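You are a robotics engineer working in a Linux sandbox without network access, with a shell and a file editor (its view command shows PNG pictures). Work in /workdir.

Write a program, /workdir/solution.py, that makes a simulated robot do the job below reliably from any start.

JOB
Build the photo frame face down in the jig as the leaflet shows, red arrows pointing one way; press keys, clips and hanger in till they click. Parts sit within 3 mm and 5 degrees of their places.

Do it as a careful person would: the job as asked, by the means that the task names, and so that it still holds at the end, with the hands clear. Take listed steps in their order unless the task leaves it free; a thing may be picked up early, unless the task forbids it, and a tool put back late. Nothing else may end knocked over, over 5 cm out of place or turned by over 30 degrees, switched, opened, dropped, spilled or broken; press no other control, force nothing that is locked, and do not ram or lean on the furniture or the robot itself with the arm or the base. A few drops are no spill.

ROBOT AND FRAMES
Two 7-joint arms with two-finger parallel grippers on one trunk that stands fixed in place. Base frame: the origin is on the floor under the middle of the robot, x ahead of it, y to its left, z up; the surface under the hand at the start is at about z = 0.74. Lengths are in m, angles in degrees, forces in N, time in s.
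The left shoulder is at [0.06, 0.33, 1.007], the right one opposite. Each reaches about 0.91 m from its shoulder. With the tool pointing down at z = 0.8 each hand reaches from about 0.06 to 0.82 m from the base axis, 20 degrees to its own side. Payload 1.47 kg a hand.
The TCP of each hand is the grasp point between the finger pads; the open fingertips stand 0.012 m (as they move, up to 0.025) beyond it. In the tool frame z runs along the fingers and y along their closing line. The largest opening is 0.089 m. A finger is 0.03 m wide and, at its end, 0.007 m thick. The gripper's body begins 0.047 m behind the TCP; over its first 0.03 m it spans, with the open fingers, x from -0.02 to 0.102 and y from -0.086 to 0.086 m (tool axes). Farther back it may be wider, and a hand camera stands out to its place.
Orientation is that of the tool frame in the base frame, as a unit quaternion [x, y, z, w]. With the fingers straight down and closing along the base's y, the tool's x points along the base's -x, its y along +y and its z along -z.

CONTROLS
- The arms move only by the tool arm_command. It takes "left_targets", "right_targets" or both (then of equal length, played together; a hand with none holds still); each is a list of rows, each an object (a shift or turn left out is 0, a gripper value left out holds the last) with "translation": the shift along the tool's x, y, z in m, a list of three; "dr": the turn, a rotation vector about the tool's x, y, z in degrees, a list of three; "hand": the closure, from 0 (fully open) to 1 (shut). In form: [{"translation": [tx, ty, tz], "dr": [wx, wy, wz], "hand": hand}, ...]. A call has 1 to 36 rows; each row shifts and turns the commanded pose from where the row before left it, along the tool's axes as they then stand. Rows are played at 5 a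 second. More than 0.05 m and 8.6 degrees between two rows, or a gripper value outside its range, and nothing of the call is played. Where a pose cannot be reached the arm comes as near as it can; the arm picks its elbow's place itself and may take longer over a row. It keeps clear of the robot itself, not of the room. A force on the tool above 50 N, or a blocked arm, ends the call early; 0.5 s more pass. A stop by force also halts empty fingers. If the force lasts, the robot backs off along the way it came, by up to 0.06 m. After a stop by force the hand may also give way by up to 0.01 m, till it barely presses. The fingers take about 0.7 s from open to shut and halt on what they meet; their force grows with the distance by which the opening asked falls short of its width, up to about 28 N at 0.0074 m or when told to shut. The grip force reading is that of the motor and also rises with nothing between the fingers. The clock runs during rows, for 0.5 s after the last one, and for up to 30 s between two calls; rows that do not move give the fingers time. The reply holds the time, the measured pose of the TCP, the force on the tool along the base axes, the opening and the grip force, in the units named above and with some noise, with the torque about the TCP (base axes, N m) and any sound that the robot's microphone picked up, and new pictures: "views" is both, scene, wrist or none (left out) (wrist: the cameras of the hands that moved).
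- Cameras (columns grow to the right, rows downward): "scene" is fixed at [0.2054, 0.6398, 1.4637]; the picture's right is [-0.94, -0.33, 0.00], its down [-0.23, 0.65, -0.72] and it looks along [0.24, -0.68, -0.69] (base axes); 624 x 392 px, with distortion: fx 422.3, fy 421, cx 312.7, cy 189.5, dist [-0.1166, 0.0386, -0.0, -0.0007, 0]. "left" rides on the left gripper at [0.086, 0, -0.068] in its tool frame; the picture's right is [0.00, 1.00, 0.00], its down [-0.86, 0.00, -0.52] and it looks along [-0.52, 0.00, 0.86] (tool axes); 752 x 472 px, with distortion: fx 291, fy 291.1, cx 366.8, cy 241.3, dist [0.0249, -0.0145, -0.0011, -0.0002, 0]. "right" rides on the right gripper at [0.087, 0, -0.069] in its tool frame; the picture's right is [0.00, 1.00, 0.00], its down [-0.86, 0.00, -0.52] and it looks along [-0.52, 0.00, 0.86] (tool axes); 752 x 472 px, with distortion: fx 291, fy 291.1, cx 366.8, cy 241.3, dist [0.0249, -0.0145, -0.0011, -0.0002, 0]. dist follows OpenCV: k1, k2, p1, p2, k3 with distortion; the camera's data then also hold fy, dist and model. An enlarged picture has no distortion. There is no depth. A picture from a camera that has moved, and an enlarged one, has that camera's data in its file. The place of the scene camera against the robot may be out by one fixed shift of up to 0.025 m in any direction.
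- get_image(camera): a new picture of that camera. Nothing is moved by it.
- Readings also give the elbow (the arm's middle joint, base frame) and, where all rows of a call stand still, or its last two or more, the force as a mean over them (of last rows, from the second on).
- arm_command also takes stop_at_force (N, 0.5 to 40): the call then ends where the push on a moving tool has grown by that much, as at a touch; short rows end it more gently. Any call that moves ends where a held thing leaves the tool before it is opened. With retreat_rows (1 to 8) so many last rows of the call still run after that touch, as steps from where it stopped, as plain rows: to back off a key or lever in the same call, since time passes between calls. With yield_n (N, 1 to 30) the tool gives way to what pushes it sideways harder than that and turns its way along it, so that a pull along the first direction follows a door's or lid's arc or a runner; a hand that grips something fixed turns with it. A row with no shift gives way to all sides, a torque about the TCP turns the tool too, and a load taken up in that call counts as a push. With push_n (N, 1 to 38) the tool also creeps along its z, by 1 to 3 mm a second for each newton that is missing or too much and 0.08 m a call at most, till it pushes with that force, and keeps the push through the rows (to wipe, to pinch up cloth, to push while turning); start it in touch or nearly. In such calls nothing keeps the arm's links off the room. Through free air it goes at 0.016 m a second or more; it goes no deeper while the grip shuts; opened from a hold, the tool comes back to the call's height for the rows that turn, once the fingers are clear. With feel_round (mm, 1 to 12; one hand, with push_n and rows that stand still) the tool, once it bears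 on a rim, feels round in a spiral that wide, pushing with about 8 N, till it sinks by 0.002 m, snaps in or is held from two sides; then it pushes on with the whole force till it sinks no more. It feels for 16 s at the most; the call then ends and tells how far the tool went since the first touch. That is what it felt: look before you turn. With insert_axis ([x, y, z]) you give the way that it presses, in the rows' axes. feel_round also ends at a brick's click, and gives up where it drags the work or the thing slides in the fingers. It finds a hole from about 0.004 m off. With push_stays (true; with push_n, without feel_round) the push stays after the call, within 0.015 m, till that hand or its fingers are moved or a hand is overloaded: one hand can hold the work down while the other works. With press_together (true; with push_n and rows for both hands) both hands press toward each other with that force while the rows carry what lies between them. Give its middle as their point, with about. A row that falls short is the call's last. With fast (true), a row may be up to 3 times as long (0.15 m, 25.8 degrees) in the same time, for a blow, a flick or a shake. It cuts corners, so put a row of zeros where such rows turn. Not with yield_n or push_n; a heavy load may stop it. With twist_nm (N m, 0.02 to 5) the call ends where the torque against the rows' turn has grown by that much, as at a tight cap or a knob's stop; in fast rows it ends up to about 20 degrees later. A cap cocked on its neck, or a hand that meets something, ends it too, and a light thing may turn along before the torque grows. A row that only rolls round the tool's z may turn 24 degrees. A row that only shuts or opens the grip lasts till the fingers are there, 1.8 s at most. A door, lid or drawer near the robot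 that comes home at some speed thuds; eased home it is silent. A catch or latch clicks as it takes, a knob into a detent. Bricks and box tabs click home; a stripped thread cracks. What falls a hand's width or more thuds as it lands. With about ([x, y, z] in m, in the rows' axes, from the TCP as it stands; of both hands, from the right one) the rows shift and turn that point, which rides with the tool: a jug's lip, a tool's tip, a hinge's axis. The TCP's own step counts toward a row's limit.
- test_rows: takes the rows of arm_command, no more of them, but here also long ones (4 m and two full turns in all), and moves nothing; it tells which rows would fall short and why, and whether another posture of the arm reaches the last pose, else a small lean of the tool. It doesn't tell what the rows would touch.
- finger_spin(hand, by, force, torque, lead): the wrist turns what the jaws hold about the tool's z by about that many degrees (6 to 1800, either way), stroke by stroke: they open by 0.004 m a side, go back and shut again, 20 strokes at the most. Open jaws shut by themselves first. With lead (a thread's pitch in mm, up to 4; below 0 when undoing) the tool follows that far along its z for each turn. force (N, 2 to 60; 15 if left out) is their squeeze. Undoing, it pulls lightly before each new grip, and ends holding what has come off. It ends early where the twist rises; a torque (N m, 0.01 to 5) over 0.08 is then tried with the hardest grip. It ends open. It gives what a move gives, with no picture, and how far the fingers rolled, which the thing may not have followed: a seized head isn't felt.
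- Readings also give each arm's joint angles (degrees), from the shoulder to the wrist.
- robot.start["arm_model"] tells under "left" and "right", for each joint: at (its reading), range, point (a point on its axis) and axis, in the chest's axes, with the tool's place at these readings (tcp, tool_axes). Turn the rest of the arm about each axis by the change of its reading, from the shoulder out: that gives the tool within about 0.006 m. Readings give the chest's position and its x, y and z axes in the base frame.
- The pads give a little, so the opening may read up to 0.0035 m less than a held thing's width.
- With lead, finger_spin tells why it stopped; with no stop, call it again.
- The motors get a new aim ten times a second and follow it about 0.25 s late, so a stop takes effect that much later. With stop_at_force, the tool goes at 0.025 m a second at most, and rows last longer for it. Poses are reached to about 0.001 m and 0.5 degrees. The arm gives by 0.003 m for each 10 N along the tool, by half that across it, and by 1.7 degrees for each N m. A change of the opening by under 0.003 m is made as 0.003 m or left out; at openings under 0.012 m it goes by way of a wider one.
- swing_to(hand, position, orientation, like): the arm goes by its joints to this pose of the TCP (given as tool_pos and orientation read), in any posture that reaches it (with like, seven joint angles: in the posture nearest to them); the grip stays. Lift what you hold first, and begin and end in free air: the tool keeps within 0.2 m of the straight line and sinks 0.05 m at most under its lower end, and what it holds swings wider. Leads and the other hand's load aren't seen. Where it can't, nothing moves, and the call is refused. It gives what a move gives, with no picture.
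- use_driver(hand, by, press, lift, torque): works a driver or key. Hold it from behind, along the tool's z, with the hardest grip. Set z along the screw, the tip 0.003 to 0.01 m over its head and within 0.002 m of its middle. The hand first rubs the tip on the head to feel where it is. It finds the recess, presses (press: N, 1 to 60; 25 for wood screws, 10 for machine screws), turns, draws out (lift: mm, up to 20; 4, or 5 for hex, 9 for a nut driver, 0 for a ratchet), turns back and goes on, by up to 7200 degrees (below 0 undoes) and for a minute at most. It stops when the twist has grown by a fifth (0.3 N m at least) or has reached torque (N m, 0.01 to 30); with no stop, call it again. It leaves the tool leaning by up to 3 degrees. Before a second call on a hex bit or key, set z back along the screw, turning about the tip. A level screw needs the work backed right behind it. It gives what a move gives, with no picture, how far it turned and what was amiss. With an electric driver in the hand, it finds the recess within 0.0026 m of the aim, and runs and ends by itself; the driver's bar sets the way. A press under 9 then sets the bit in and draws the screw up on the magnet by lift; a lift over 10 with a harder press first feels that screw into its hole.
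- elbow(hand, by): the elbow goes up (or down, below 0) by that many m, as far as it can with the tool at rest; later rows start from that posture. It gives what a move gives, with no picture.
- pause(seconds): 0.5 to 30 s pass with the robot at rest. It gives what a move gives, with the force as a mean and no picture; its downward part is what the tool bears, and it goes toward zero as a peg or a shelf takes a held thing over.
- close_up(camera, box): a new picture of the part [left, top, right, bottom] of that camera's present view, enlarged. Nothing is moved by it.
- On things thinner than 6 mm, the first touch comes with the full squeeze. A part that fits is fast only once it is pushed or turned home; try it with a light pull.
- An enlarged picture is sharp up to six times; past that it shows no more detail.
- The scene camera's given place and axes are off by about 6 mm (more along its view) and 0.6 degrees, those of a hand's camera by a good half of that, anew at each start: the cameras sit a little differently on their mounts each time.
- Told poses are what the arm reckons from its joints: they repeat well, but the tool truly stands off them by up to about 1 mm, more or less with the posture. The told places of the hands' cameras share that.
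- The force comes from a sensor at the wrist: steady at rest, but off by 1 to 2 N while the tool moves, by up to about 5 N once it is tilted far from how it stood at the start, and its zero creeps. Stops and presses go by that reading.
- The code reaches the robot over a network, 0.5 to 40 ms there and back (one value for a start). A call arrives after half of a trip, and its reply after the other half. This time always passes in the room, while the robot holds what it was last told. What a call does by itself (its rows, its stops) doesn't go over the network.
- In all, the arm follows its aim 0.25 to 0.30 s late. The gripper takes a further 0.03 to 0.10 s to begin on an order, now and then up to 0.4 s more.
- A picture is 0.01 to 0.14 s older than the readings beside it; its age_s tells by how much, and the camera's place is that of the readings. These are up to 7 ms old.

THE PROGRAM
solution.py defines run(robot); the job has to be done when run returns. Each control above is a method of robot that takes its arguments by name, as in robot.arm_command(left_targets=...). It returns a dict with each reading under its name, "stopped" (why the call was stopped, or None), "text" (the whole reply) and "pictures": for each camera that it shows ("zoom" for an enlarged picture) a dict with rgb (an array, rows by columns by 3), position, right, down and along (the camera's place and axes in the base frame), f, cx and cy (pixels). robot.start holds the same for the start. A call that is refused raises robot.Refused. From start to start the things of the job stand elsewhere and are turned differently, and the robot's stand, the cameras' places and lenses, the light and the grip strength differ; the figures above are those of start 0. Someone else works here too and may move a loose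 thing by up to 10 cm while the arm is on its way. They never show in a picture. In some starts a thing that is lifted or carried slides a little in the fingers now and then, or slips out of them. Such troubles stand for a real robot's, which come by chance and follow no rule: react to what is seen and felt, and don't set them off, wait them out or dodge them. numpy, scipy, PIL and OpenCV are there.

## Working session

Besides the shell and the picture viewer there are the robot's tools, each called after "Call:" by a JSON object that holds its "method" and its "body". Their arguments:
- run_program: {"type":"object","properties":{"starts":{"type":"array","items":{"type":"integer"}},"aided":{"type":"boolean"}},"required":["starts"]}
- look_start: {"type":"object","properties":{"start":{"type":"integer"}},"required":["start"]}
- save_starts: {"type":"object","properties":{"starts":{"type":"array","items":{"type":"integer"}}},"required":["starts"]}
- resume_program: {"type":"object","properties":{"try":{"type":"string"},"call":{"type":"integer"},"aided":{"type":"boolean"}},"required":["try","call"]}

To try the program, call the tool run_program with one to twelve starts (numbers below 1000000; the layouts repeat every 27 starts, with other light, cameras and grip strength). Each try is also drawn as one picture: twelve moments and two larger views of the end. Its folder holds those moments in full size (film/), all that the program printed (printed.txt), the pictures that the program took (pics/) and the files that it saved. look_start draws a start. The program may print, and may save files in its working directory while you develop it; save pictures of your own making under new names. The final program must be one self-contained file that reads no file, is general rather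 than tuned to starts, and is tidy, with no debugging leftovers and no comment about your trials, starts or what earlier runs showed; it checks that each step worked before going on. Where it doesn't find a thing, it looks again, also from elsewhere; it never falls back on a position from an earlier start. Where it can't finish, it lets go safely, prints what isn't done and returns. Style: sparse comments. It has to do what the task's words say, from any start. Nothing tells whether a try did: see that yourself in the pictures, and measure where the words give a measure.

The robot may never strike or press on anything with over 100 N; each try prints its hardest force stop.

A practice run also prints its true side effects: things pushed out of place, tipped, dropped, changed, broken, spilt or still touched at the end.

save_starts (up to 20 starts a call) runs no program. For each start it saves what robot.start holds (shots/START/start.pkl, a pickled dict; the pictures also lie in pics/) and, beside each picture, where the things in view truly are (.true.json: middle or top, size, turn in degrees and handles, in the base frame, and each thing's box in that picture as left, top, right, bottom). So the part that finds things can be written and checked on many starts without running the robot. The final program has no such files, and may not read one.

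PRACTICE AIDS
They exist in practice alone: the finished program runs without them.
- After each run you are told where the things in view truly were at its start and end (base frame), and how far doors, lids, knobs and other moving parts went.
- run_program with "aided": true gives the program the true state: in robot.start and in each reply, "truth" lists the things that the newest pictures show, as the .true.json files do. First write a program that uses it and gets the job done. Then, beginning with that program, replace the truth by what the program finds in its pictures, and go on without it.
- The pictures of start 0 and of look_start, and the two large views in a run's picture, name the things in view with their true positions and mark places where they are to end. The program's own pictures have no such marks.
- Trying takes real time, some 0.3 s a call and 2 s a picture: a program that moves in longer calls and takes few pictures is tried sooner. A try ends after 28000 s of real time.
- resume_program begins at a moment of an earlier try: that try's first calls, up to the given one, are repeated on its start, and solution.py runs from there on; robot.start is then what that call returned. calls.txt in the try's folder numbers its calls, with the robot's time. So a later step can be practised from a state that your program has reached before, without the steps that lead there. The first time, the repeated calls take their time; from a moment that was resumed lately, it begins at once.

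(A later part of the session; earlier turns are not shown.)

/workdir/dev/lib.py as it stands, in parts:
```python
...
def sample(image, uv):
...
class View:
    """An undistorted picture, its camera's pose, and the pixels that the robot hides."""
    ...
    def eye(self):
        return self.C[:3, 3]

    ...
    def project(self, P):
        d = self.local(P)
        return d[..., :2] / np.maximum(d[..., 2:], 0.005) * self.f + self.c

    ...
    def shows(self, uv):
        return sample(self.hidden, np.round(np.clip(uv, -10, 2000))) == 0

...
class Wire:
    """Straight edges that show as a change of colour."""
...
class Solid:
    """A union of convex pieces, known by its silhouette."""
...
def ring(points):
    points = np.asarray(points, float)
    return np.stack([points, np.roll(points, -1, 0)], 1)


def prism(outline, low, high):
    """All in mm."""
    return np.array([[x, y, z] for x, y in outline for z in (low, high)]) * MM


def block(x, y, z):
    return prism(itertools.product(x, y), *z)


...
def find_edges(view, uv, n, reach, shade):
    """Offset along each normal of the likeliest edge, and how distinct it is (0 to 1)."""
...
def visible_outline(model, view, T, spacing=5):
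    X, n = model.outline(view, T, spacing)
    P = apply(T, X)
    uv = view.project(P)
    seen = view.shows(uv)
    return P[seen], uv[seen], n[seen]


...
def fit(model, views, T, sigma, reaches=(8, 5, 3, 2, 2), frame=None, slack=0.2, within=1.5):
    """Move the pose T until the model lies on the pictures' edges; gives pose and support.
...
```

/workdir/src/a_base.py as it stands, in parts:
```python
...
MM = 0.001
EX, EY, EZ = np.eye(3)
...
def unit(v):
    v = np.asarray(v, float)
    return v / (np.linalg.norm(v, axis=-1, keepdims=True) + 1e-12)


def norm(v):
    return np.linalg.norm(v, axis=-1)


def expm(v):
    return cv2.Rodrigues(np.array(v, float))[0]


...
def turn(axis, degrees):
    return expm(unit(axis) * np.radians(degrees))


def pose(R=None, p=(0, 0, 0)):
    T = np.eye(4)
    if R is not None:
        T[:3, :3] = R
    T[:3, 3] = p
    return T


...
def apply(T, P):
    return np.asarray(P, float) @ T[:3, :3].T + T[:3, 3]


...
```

Call:
{"method": "run_program", "body": {"starts": [42], "aided": true}}

```text
start 42: the program ran to its end; ended at 416 s after 198 calls; force stops 0; side effects: none; picture: runs/010_start42/film.png
truly, at the start (base frame, m): short frame rail middle [0.455, 0.205, 0.759], turned 0.0 degrees; long frame rail middle [0.436, 0.141, 0.759], turned 9.0 degrees; short frame rail middle [0.455, 0.277, 0.759], turned 0.0 degrees; long frame rail middle [0.374, 0.381, 0.759], turned -7.0 degrees; small glass pane middle [0.53, -0.247, 0.775], turned 0.0 degrees; mounted photo middle [0.4, -0.247, 0.775], turned 0.0 degrees; photo back middle [0.47, -0.402, 0.776], turned -90.0 degrees; bow tie key middle [0.343, 0.262, 0.755], turned 85.0 degrees; back clip middle [0.258, -0.059, 0.745], turned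 -140.0 degrees; bow tie key middle [0.254, 0.169, 0.745], turned 167.0 degrees; back clip middle [0.484, -0.338, 0.754], turned 174.0 degrees; bow tie key middle [0.249, 0.103, 0.748], turned -102.0 degrees; back clip middle [0.464, -0.237, 0.754], turned 46.0 degrees; bow tie key middle [0.287, -0.006, 0.755], turned 175.0 degrees; back clip middle [0.425, -0.157, 0.754], turned -63.0 degrees; toothed brass hanger middle [0.339, -0.343, 0.754], turned 93.0 degrees
truly, at the end (base frame, m): short frame rail middle [0.455, 0.205, 0.759], turned 0.0 degrees; long frame rail middle [0.436, 0.141, 0.759], turned 9.0 degrees; short frame rail middle [0.455, 0.277, 0.759], turned 0.0 degrees; long frame rail middle [0.374, 0.381, 0.759], turned -7.0 degrees; small glass pane middle [0.53, -0.247, 0.775], turned 0.0 degrees; mounted photo middle [0.4, -0.247, 0.775], turned 0.0 degrees; photo back middle [0.47, -0.402, 0.776], turned -90.0 degrees; bow tie key middle [0.343, 0.262, 0.755], turned 85.0 degrees; back clip middle [0.258, -0.059, 0.745], turned -140.0 degrees; bow tie key middle [0.254, 0.169, 0.745], turned 167.0 degrees; back clip middle [0.484, -0.338, 0.754], turned 174.0 degrees; bow tie key middle [0.249, 0.103, 0.748], turned -102.0 degrees; back clip middle [0.464, -0.237, 0.754], turned 46.0 degrees; bow tie key middle [0.287, -0.006, 0.755], turned 175.0 degrees; back clip middle [0.425, -0.157, 0.754], turned -63.0 degrees; toothed brass hanger middle [0.339, -0.343, 0.754], turned 93.0 degrees
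left 1.0 [ 0.21  2.01 -1.21] [-0.32 -0.03 -0.17] 1.140486478805542
right 1.0 [-0.06  0.28 -4.63] [-0.13  0.33  0.01] 1.0320818424224854
clip right arm fell short
clip right arm fell short
```

```bash
cd /workdir
cat > dev/dv.py <<'E'
import sys,pickle;sys.path.insert(0,'/workdir/dev')
from lib import *
np.set_printoptions(precision=2,suppress=True,linewidth=200)
def mk(d):
    v=View.__new__(View);v.__dict__.update(d);return v
def load(run):
    J,D=pickle.load(open(f'/workdir/runs/{run}/d.pkl','rb'));return J,[mk(d) for d in D]
def grid(ims,cols=3,out='/tmp/m.png',scale=1):
    ims=[cv2.resize(i,None,fx=scale,fy=scale,interpolation=cv2.INTER_AREA) for i in ims]
    h=max(i.shape[0] for i in ims);w=max(i.shape[1] for i in ims)
    ims=[np.pad(i,((0,h-i.shape[0]),(0,w-i.shape[1]),(0,0))) for i in ims]
    while len(ims)%cols: ims.append(ims[0]*0)
    cv2.imwrite(out,np.vstack([np.hstack(ims[k:k+cols]) for k in range(0,len(ims),cols)])[...,::-1])
def draw(v,model=None,T=None,im=None,col=(255,0,0),gamma=1):
    im=((v.rgb/255.)**gamma*255).astype('u1') if im is None else im
    if model is not None:
        for u in visible_outline(model,v,T)[1]: cv2.circle(im,tuple((u*8).round().astype(int)),8,col,-1,cv2.LINE_AA,3)
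    return im
E
cat > /tmp/t.py <<'E'
from dv import *
J,V=load('010_start42')
print([(i,v.tag) for i,v in enumerate(V)])
grid([v.rgb for v in V if v.tag in('hanger','clip','railmid','railend')][:16],4,scale=.52)
E
cd dev; PYTHONPATH=/workdir/dev python3 /tmp/t.py
```

```text
Traceback (most recent call last):
  File "/tmp/t.py", line 1, in <module>
    from dv import *
  File "/workdir/dev/dv.py", line 2, in <module>
    from lib import *
  File "/workdir/dev/lib.py", line 5, in <module>
    import cv2
ModuleNotFoundError: No module named 'cv2'
```

View /tmp/m.png

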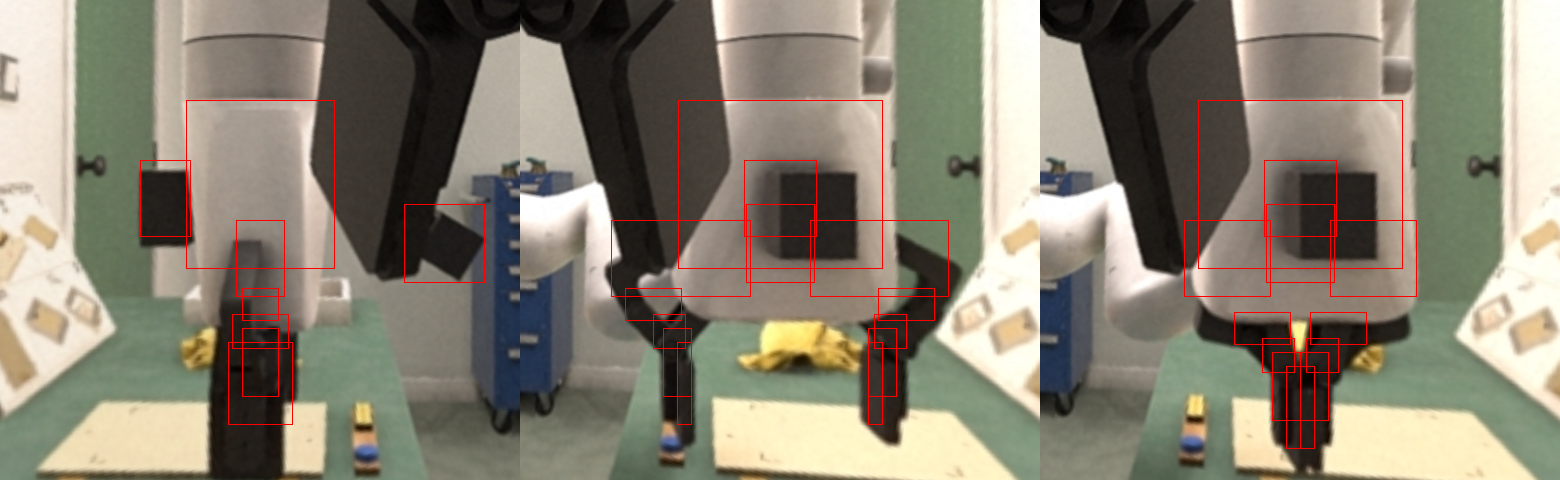

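```bash
cd /workdir; cp /tmp/t.py dev/t.py; rm /tmp/m.png; python3 dev/t.py
```

```text
[(0, 'jig'), (1, 'jig'), (2, 'jig'), (3, 'jig'), (4, 'jig'), (5, 'jig'), (6, 'jig'), (7, 'jig'), (8, 'jig'), (9, 'jig'), (10, 'jig'), (11, 'jig'), (12, 'holder'), (13, 'holder'), (14, 'holder'), (15, 'holder2'), (16, 'holder2'), (17, 'holder2'), (18, 'glass'), (19, 'glass'), (20, 'glass'), (21, 'photo'), (22, 'photo'), (23, 'photo'), (24, 'back'), (25, 'back'), (26, 'back'), (27, 'hanger'), (28, 'hanger'), (29, 'hanger'), (30, 'hanger'), (31, 'hanger'), (32, 'clip'), (33, 'clip'), (34, 'clip'), (35, 'clip'), (36, 'clip'), (37, 'clip'), (38, 'key'), (39, 'key'), (40, 'key'), (41, 'railmid'), (42, 'railmid'), (43, 'railmid'), (44, 'railend'), (45, 'railend'), (46, 'railend'), (47, 'railend'), (48, 'railend')]
```

View /tmp/m.png

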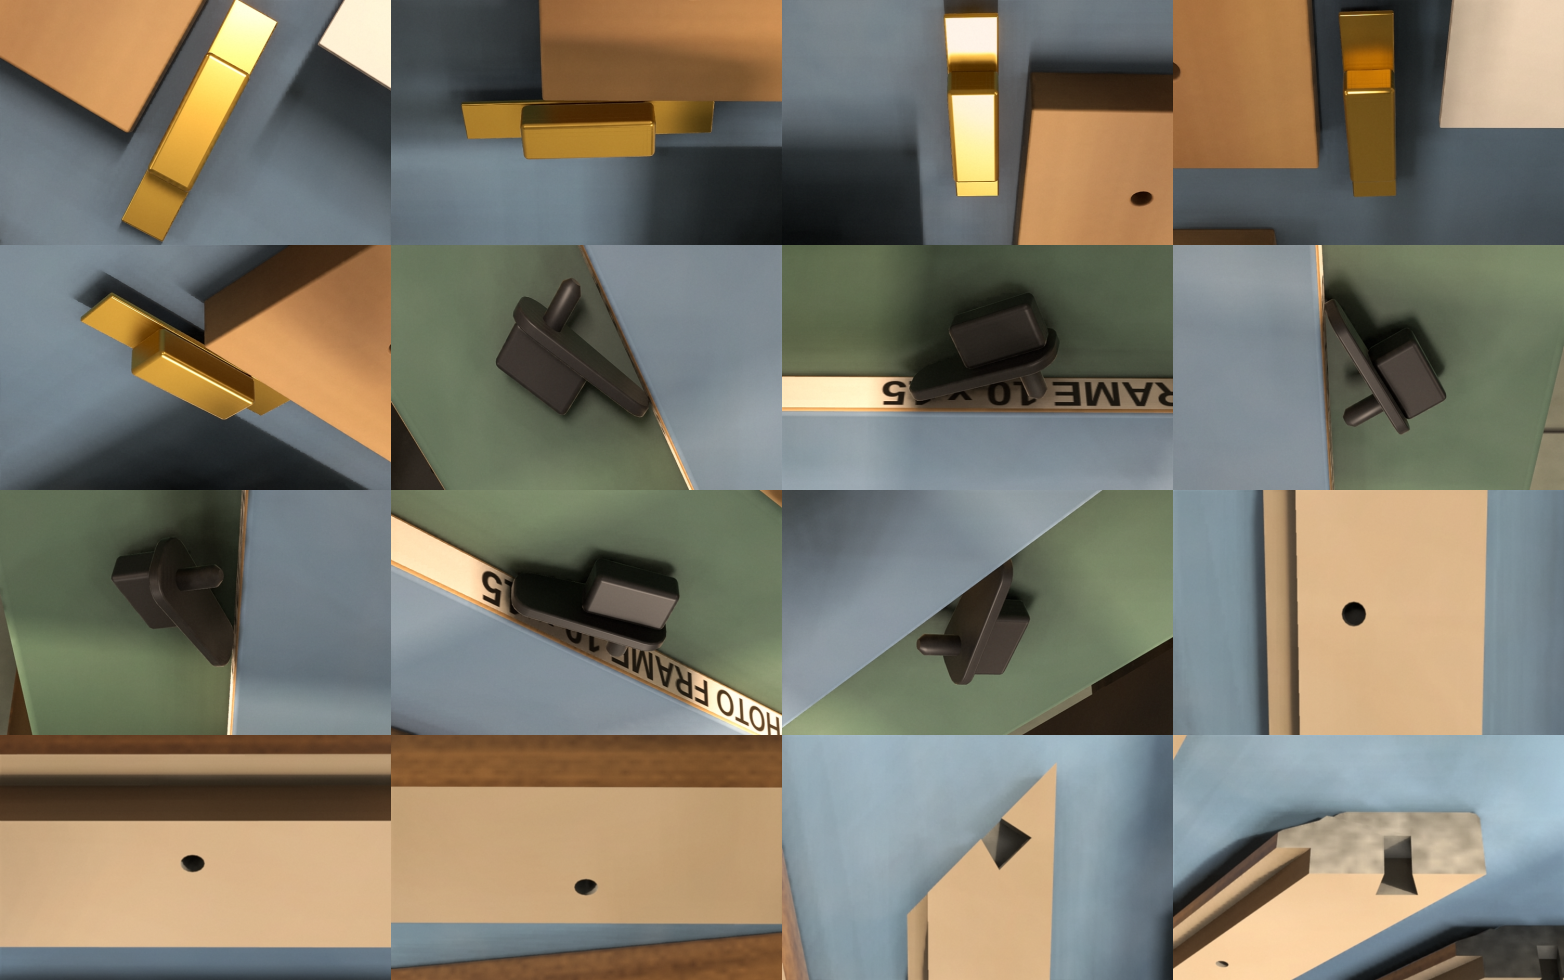

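```bash
cd /workdir; cat >> dev/dv.py <<'E'
def rect(v,O,a,b,ra,rb,ppm,tick=5,gamma=.8):
    A,B=np.meshgrid(np.arange(ra[0],ra[1],1/ppm),np.arange(rb[0],rb[1],1/ppm))
    im=sample(v.rgb,v.project(O+(A[...,None]*np.array(a)+B[...,None]*np.array(b))*MM));im=((im/255.)**gamma*255).astype('u1')
    o=im.copy()
    for t in range(int(np.ceil(ra[0]/tick))*tick,int(ra[1]),tick):
        x=int(round((t-ra[0])*ppm));cv2.line(o,(x,0),(x,2000),(0,255,255),1)
    for t in range(int(np.ceil(rb[0]/tick))*tick,int(rb[1]),tick):
        x=int(round((t-rb[0])*ppm));cv2.line(o,(0,x),(2000,x),(0,255,255),1)
    im=cv2.addWeighted(im,.75,o,.25,0)
    for t in range(int(np.ceil(ra[0]/tick/2))*tick*2,int(ra[1]),tick*2): cv2.putText(im,str(t),(int((t-ra[0])*ppm)+1,11),0,.4,(255,0,0),1)
    for t in range(int(np.ceil(rb[0]/tick/2))*tick*2,int(rb[1]),tick*2): cv2.putText(im,str(t),(0,int((t-rb[0])*ppm)-1),0,.4,(255,0,0),1)
    return im
E
cat > dev/t.py <<'E'
from dv import *
J,V=load('010_start42')
Rr=np.array([.455,.205,.749]);s=np.sqrt(.5)
grid([rect(V[44],Rr+[0,0,.02],EX,EY,(-86,-36),(-22,22),10),rect(V[41],Rr+[0,0,.02],EX,EY,(-25,25),(-22,22),10),rect(V[45],Rr+[-.064,0,0],[-1,1,0],-EZ,(-25,25),(-30,14),10),
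rect(V[0],J+[0,0,.022],EX,EY,(65,148),(40,113),6),rect(V[1],J+[.1075,0,0],EY,-EZ,(40,123),(-40,33),6),rect(V[7],J+[0,0,.010],EX,EY,(-148,-65),(-113,-40),6)],3)
E
python3 dev/t.py
```

```text
(no output)
```

View /tmp/m.png

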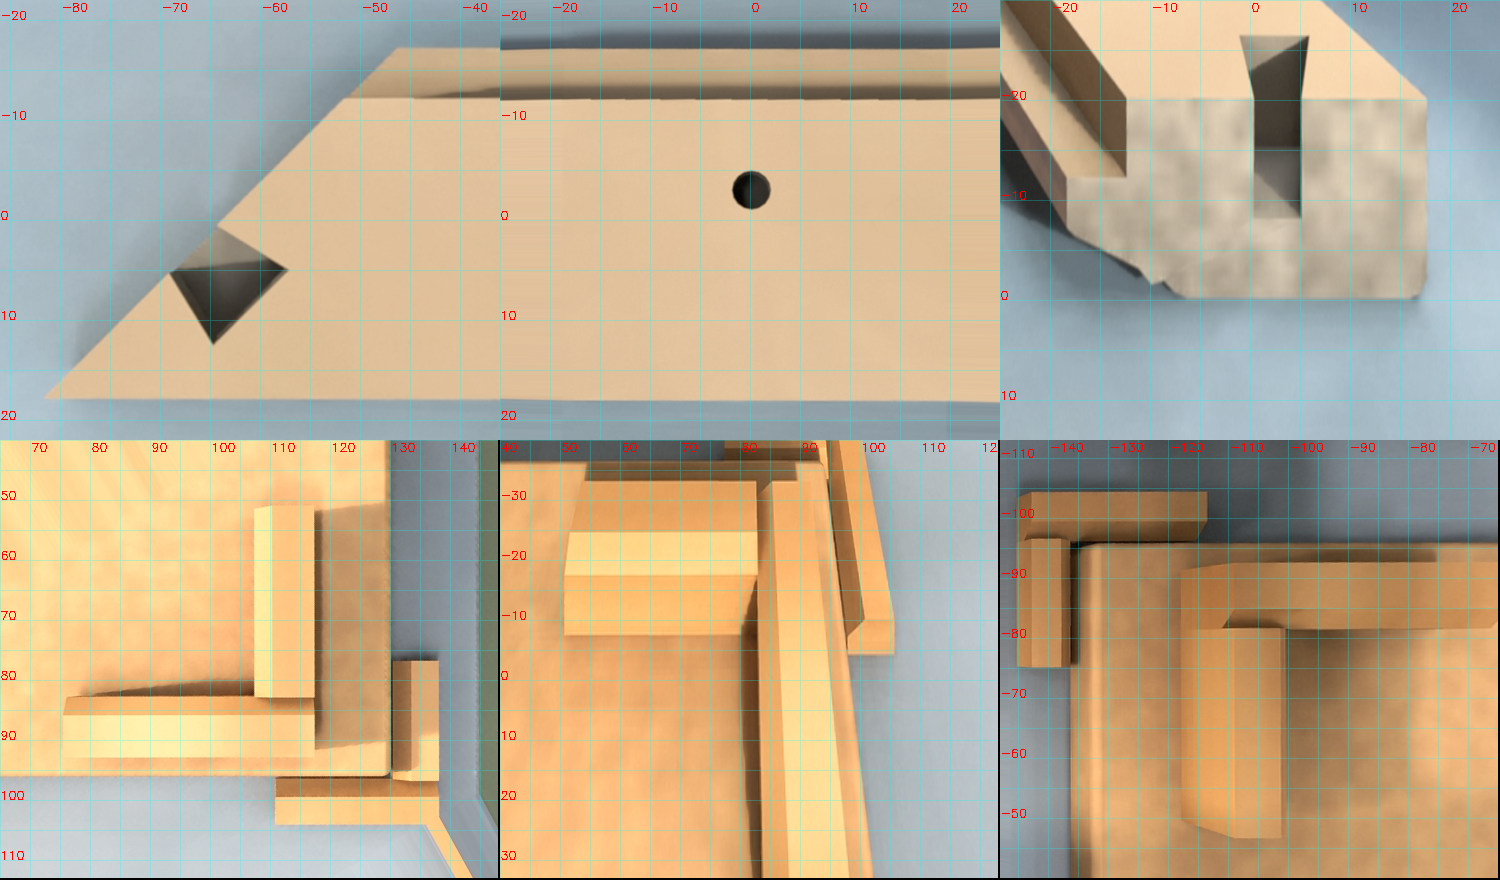

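```bash
cd /workdir; cat >> dev/dv.py <<'E'
def se3(x): return pose(expm(np.radians(x[3:6])),np.array(x[:3])*MM)
def pfit(make,x0,views,solid,reaches=(25,15,8,5,3,2),shade=None,prior=.3):
    x0=np.array(x0,float);n0=len(x0);x=np.r_[x0,np.zeros(2*len(views))]
    for reach in reaches:
        G=make(x[:n0]);W=np.vstack(G) if solid else np.reshape(G,(-1,3));O=[]
        for k,v in enumerate(views):
            sh=v.C[:3,:2]@x[n0+2*k:n0+2*k+2]*MM;uv=v.project(W+sh)
            if solid:
                E=[];o=0;H=[]
                for P in G:
                    h=cv2.convexHull(uv[o:o+len(P)].astype('f4'),returnPoints=False)[:,0]+o;o+=len(P);E+=list(zip(h,np.roll(h,-1)));H.append(uv[h])
                E=np.array(E)
            else: E=np.arange(len(W)).reshape(-1,2)
            l=norm(uv[E[:,1]]-uv[E[:,0]])+1e-9;e=np.cumsum(l);at=np.arange(2,e[-1],5);j=np.searchsorted(e,at);s=(1-(e[j]-at)/l[j])[:,None]
            a,b=E[j].T;d=unit(uv[b]-uv[a]);n=np.c_[d[:,1],-d[:,0]];u=v.project(W[a]+s*(W[b]-W[a])+sh);ok=v.shows(u)
            if solid:
                for h in H:
                    d=np.roll(h,-1,0)-h;N=np.c_[d[:,1],-d[:,0]];ok&=((u+1.5*n)@N.T-np.sum(h*N,1)).max(1)>0
            if not ok.any(): continue
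            o,st=find_edges(v,u[ok],n[ok],reach,shade);O.append((k,v,a[ok],b[ok],s[ok],u[ok]+o[:,None]*n[ok],n[ok],st))
        def f(x):
            G=make(x[:n0]);W=np.vstack(G) if solid else np.reshape(G,(-1,3))
            return np.concatenate([np.sum((v.project(W[a]+s*(W[b]-W[a])+v.C[:3,:2]@x[n0+2*k:n0+2*k+2]*MM)-o)*n,1)*st for k,v,a,b,s,o,n,st in O]+[x[n0:]*8,(x[:n0]-x0)*prior])
        r=least_squares(f,x,loss='cauchy',f_scale=max(reach/4,.6),max_nfev=15);x=r.x
    print('med',np.median(abs(r.fun)).round(2),'shifts',abs(x[n0:]).max().round(2));return x[:n0]
E
cat > dev/t.py <<'E'
from dv import *
J,V=load('010_start42')
def jig(x):
    a,b,t,c,h,h2,l1,l2,h0=x[6:]
    s=np.array([[[a+c,l2,h],[a+c,b,h]],[[a+t,l2,h],[a+t,b,h]],[[a,l2,h2],[a,b,h2]],[[a+c,l2,h],[a+t,l2,h]],
      [[l1,b+c,h],[a+t,b+c,h]],[[l1,b+t,h],[a+t,b+t,h]],[[l1,b,h2],[a,b,h2]],[[l1,b+c,h],[l1,b+t,h]],[[a+t,b+c,h],[a+t,b+t,h]],[[132,20,h0],[132,70,h0]],[[30,97,h0],[70,97,h0]]])*MM
    return apply(pose(None,J)@se3(x),np.vstack([s*[i,j,1] for i in(1,-1) for j in(1,-1)]))
x=pfit(jig,[-1,0,0,0,0,0,107.5,82.5,10,3,22,19,77,51,10],V[:12],False,(12,8,5,3,2));print('jig',x)
ims=[draw(V[i],Wire(jig(x)),np.eye(4)) for i in(1,8)]
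def rail(x):
    L,w,e,d,c,hy,hr=x[6:];u=np.array([1,1])/2**.5;n=np.array([-1,1])/2**.5;m=np.array([L-18+c,c])
    h=[[L-30,-12],m-u*w,m-u*e+n*d,m+u*e+n*d,m+u*w,[L,18]];h=np.array(h);o=np.vstack([h,h[::-1]*[-1,1]]);a=np.linspace(0,2*np.pi,25)[:-1]
    return apply(pose(None,[.455,.205,.749])@se3(x),np.vstack([ring(np.c_[o,[20]*12]),ring(np.c_[hr*np.cos(a),hy+hr*np.sin(a),[20]*24])])*MM)
x=pfit(rail,[-1,0,0,0,0,0,82,3.3,5.25,8.2,3,-3,1.9],V[41:49],False,(10,5,3,2));print('rail',x)
def key(x):
    w,e,d,h=x[6:];return [apply(pose(turn(EZ,85-45),[.343,.262,.755])@se3(x),prism([(0,w),(0,-w),(s*d,e),(s*d,-e)],-h,h)) for s in(1,-1)]
x=pfit(key,[-1,0,0,0,0,0,3,5,8,6],V[38:41],True,shade='dark');print('key',x);ims+=[draw(V[39],Solid(key(x)),np.eye(4))]
def arc(r,c,a0,a1,n): a=np.radians(np.linspace(a0,a1,n));return np.c_[r*np.cos(a),r*np.sin(a)]+c
def rbox(X,Y,Z,r):
    o=[]
    for k in range(3):
        R=[np.array(v)+(0 if i==k else np.array([r,-r])) for i,v in enumerate((X,Y,Z))];o.append(block(*R))
    return np.vstack(o)
def clip(x,T0):
    r1,c1,r2,c2,t,fw,f0,f1,fh,rr,pr,pl,pc,pt=x[6:]
    P=[prism(np.vstack([arc(r1,[0,c1],180,360,9),arc(r2,[0,c2],0,180,9)]),0,t),rbox((-fw,fw),(f0,f1),(t,fh),rr),np.vstack([prism(arc(pr,0,0,330,12),-pc,0),prism(arc(pt,0,0,330,12),-pl,-1)])]
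    return [apply(T0@se3(x),p) for p in P]
x0=np.array([0,0,0,0,0,0,5.5,0,5.5,15,2,3,-4.5,9,10,.4,1.7,7,5.5,.6]);m=Solid(clip(x0,np.eye(4)),'dark');c=(m.points.min(0)+m.points.max(0))/2
best=max((fit(m,V[32:34],pose(turn(EZ,a)@turn(EY,s*106),[.257,-.059,.745])@pose(None,-c),(2,2,2,10,10,20),(30,20,10,5),within=5) for a in range(0,360,20) for s in(1,-1)),key=lambda f:f[1])
x=pfit(lambda x:clip(x,best[0]),x0,V[32:38],True,(15,8,5,3,2),'dark');print('clip',best[1],x,(best[0]@se3(x))[2]);ims+=[draw(V[i],Solid(clip(x,best[0])),np.eye(4),gamma=.6) for i in (32,33,35,36)]
def hang(x):
    L,w,t,bl,bw,bh,r=x[6:];return [apply(pose(turn(EZ,93),[.339,-.343,.752])@se3(x),p) for p in (block((-L,L),(-w,w),(0,t)),rbox((-bl,bl),(-bw,bw),(t-.4,bh),r))]
x=pfit(hang,[-1,0,0,0,0,0,23,4.5,1,12,4,7,.3],V[27:32],True);print('hanger',x);ims+=[draw(V[i],Solid(hang(x)),np.eye(4),gamma=.7) for i in (28,31)]
grid(ims,3,scale=.7)
E
python3 dev/t.py
```

```text
med 0.08 shifts 2.09
jig [ -0.39   0.87  -0.88   0.22   0.12  -0.08 107.32  82.35  10.12   3.04  22.14  19.11  75.26  50.34   8.23]
med 0.11 shifts 0.44
rail [ 0.22  0.    0.74  0.09 -0.04  0.1  81.9   3.33  5.3   8.21  3.06 -2.98  1.9 ]
med 0.15 shifts 1.75
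key [-0.43 -0.24  2.54  0.32  0.06 -0.32  2.8   4.79  7.83  5.78]
med 0.25 shifts 0.54
clip 0.9354249627438265 [-0.6  -0.08  0.64 -1.21  1.03 -3.41  5.34 -1.1   4.1  16.27  1.98  2.43 -4.92  8.92  9.9   0.49  1.71  7.07  5.95  0.83] [-0.96 -0.08 -0.28  0.75]
med 0.33 shifts 5.12
hanger [ 3.39 -0.38 -3.49 -1.97 -0.99 -0.57 23.45  4.52 -0.08 12.23  4.23  6.73  0.92]
```

View /tmp/m.png

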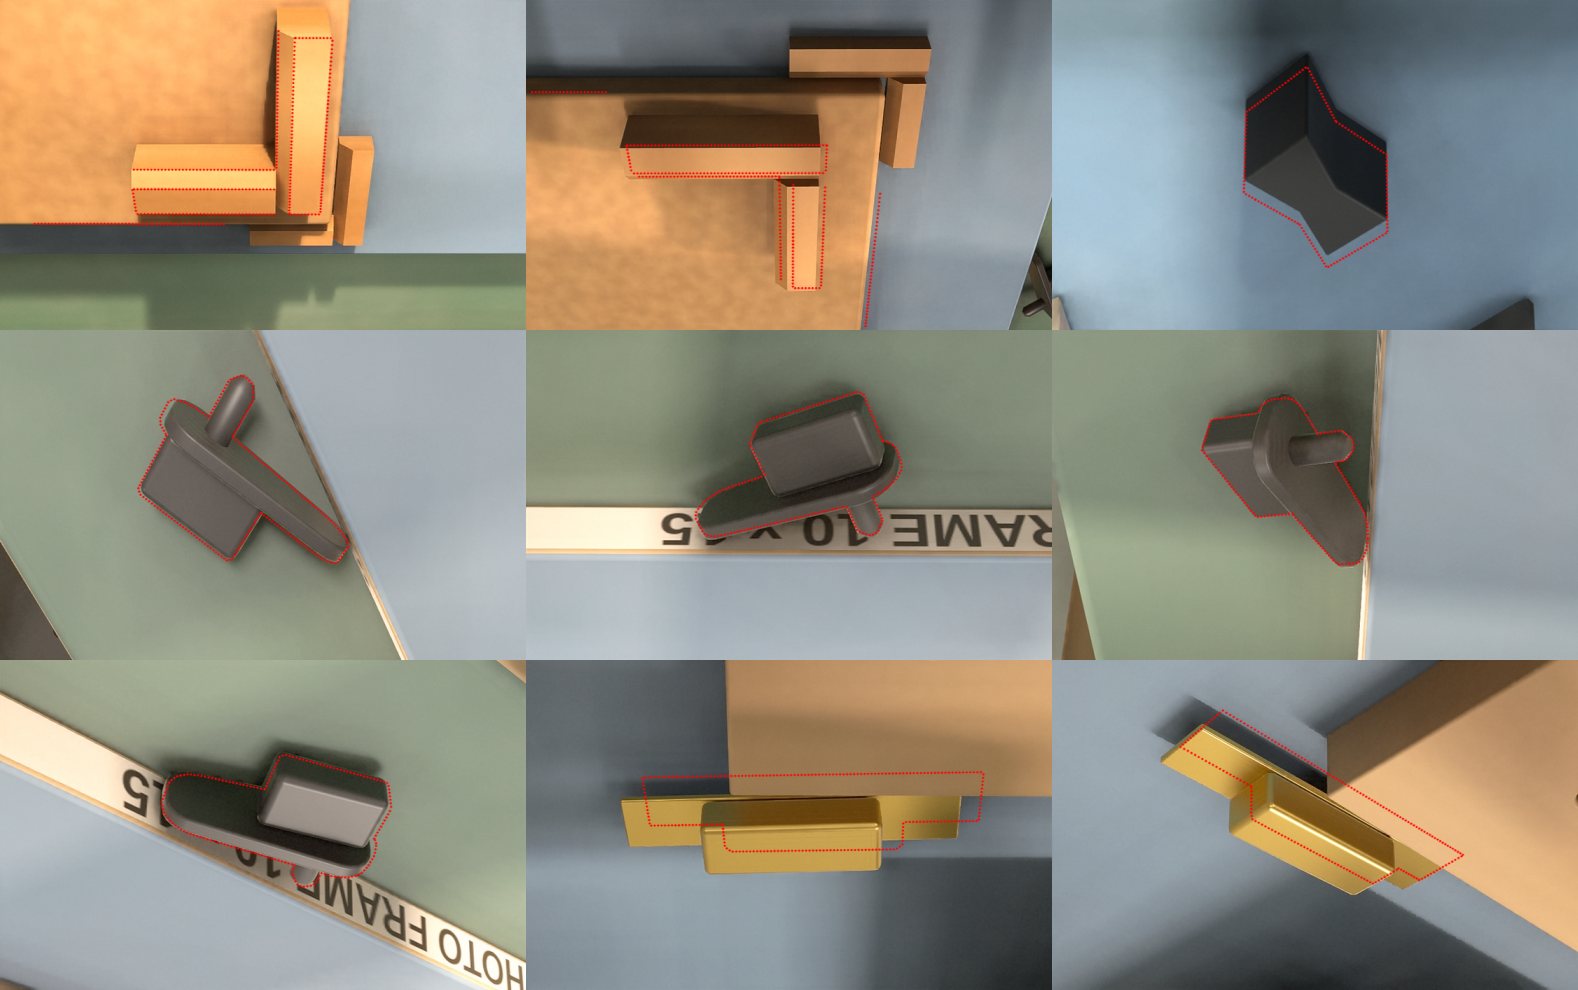

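```bash
cd /workdir && ls -la . src dev runs
```

```text
.:
total 72
drwxr-xr-x  8 agent agent  4096 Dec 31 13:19 .
drwxr-xr-x 22 root  root   4096 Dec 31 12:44 ..
drwxr-xr-x  2 agent agent  4096 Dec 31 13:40 dev
drwxr-xr-x  2 agent agent  4096 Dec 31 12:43 pics
drwxr-xr-x 12 agent agent  4096 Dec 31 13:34 runs
drwxr-xr-x 29 agent agent  4096 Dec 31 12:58 shots
-rw-r--r--  1 agent agent 34729 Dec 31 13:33 solution.py
drwxr-xr-x  2 agent agent  4096 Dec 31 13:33 src
drwxr-xr-x  3 agent agent  4096 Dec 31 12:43 start0

dev:
total 100
drwxr-xr-x 2 agent agent  4096 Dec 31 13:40 .
drwxr-xr-x 8 agent agent  4096 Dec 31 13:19 ..
-rw-r--r-- 1 agent agent  1884 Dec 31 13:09 base0.py
-rw-r--r-- 1 agent agent   352 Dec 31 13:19 build.py
-rw-r--r-- 1 agent agent  2491 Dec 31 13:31 cal1.py
-rw-r--r-- 1 agent agent  1792 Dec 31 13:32 cal2.py
-rw-r--r-- 1 agent agent  3653 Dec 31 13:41 dv.py
-rw-r--r-- 1 agent agent  1811 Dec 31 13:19 e1.py
-rw-r--r-- 1 agent agent  1067 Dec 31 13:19 e2.py
-rw-r--r-- 1 agent agent   877 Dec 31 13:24 e3.py
-rw-r--r-- 1 agent agent  1396 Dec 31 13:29 e4.py
-rw-r--r-- 1 agent agent  1419 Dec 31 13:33 e5.py
-rw-r--r-- 1 agent agent  1167 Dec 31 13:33 e6.py
-rw-r--r-- 1 agent agent 32139 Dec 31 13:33 lib.py
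-rw-r--r-- 1 agent agent   916 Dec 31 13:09 mont.py
-rw-r--r-- 1 agent agent  1469 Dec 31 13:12 ortho.py
-rw-r--r-- 1 agent agent  2828 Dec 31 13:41 t.py
-rw-r--r-- 1 agent agent   613 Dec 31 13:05 truth.py

runs:
total 48
drwxr-xr-x 12 agent agent 4096 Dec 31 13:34 .
drwxr-xr-x  8 agent agent 4096 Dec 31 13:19 ..
drwxr-xr-x  4 agent agent 4096 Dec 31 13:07 003_start0
drwxr-xr-x  4 agent agent 4096 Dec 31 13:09 004_start0
drwxr-xr-x  4 agent agent 4096 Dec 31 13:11 005_start0
drwxr-xr-x  4 agent agent 4096 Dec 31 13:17 006_start27
drwxr-xr-x  4 agent agent 4096 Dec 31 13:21 007_start27
drwxr-xr-x  4 agent agent 4096 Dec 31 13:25 008_start13
drwxr-xr-x  4 agent agent 4096 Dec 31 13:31 009_start15
drwxr-xr-x  4 agent agent 4096 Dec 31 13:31 009_start20
drwxr-xr-x  4 agent agent 4096 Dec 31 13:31 009_start42
drwxr-xr-x  4 agent agent 4096 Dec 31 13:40 010_start42

src:
total 44
drwxr-xr-x 2 agent agent  4096 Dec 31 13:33 .
drwxr-xr-x 8 agent agent  4096 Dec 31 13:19 ..
-rw-r--r-- 1 agent agent  2104 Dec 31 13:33 a_base.py
-rw-r--r-- 1 agent agent 10031 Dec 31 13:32 b_vision.py
-rw-r--r-- 1 agent agent 20000 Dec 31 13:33 c_arm.py
```

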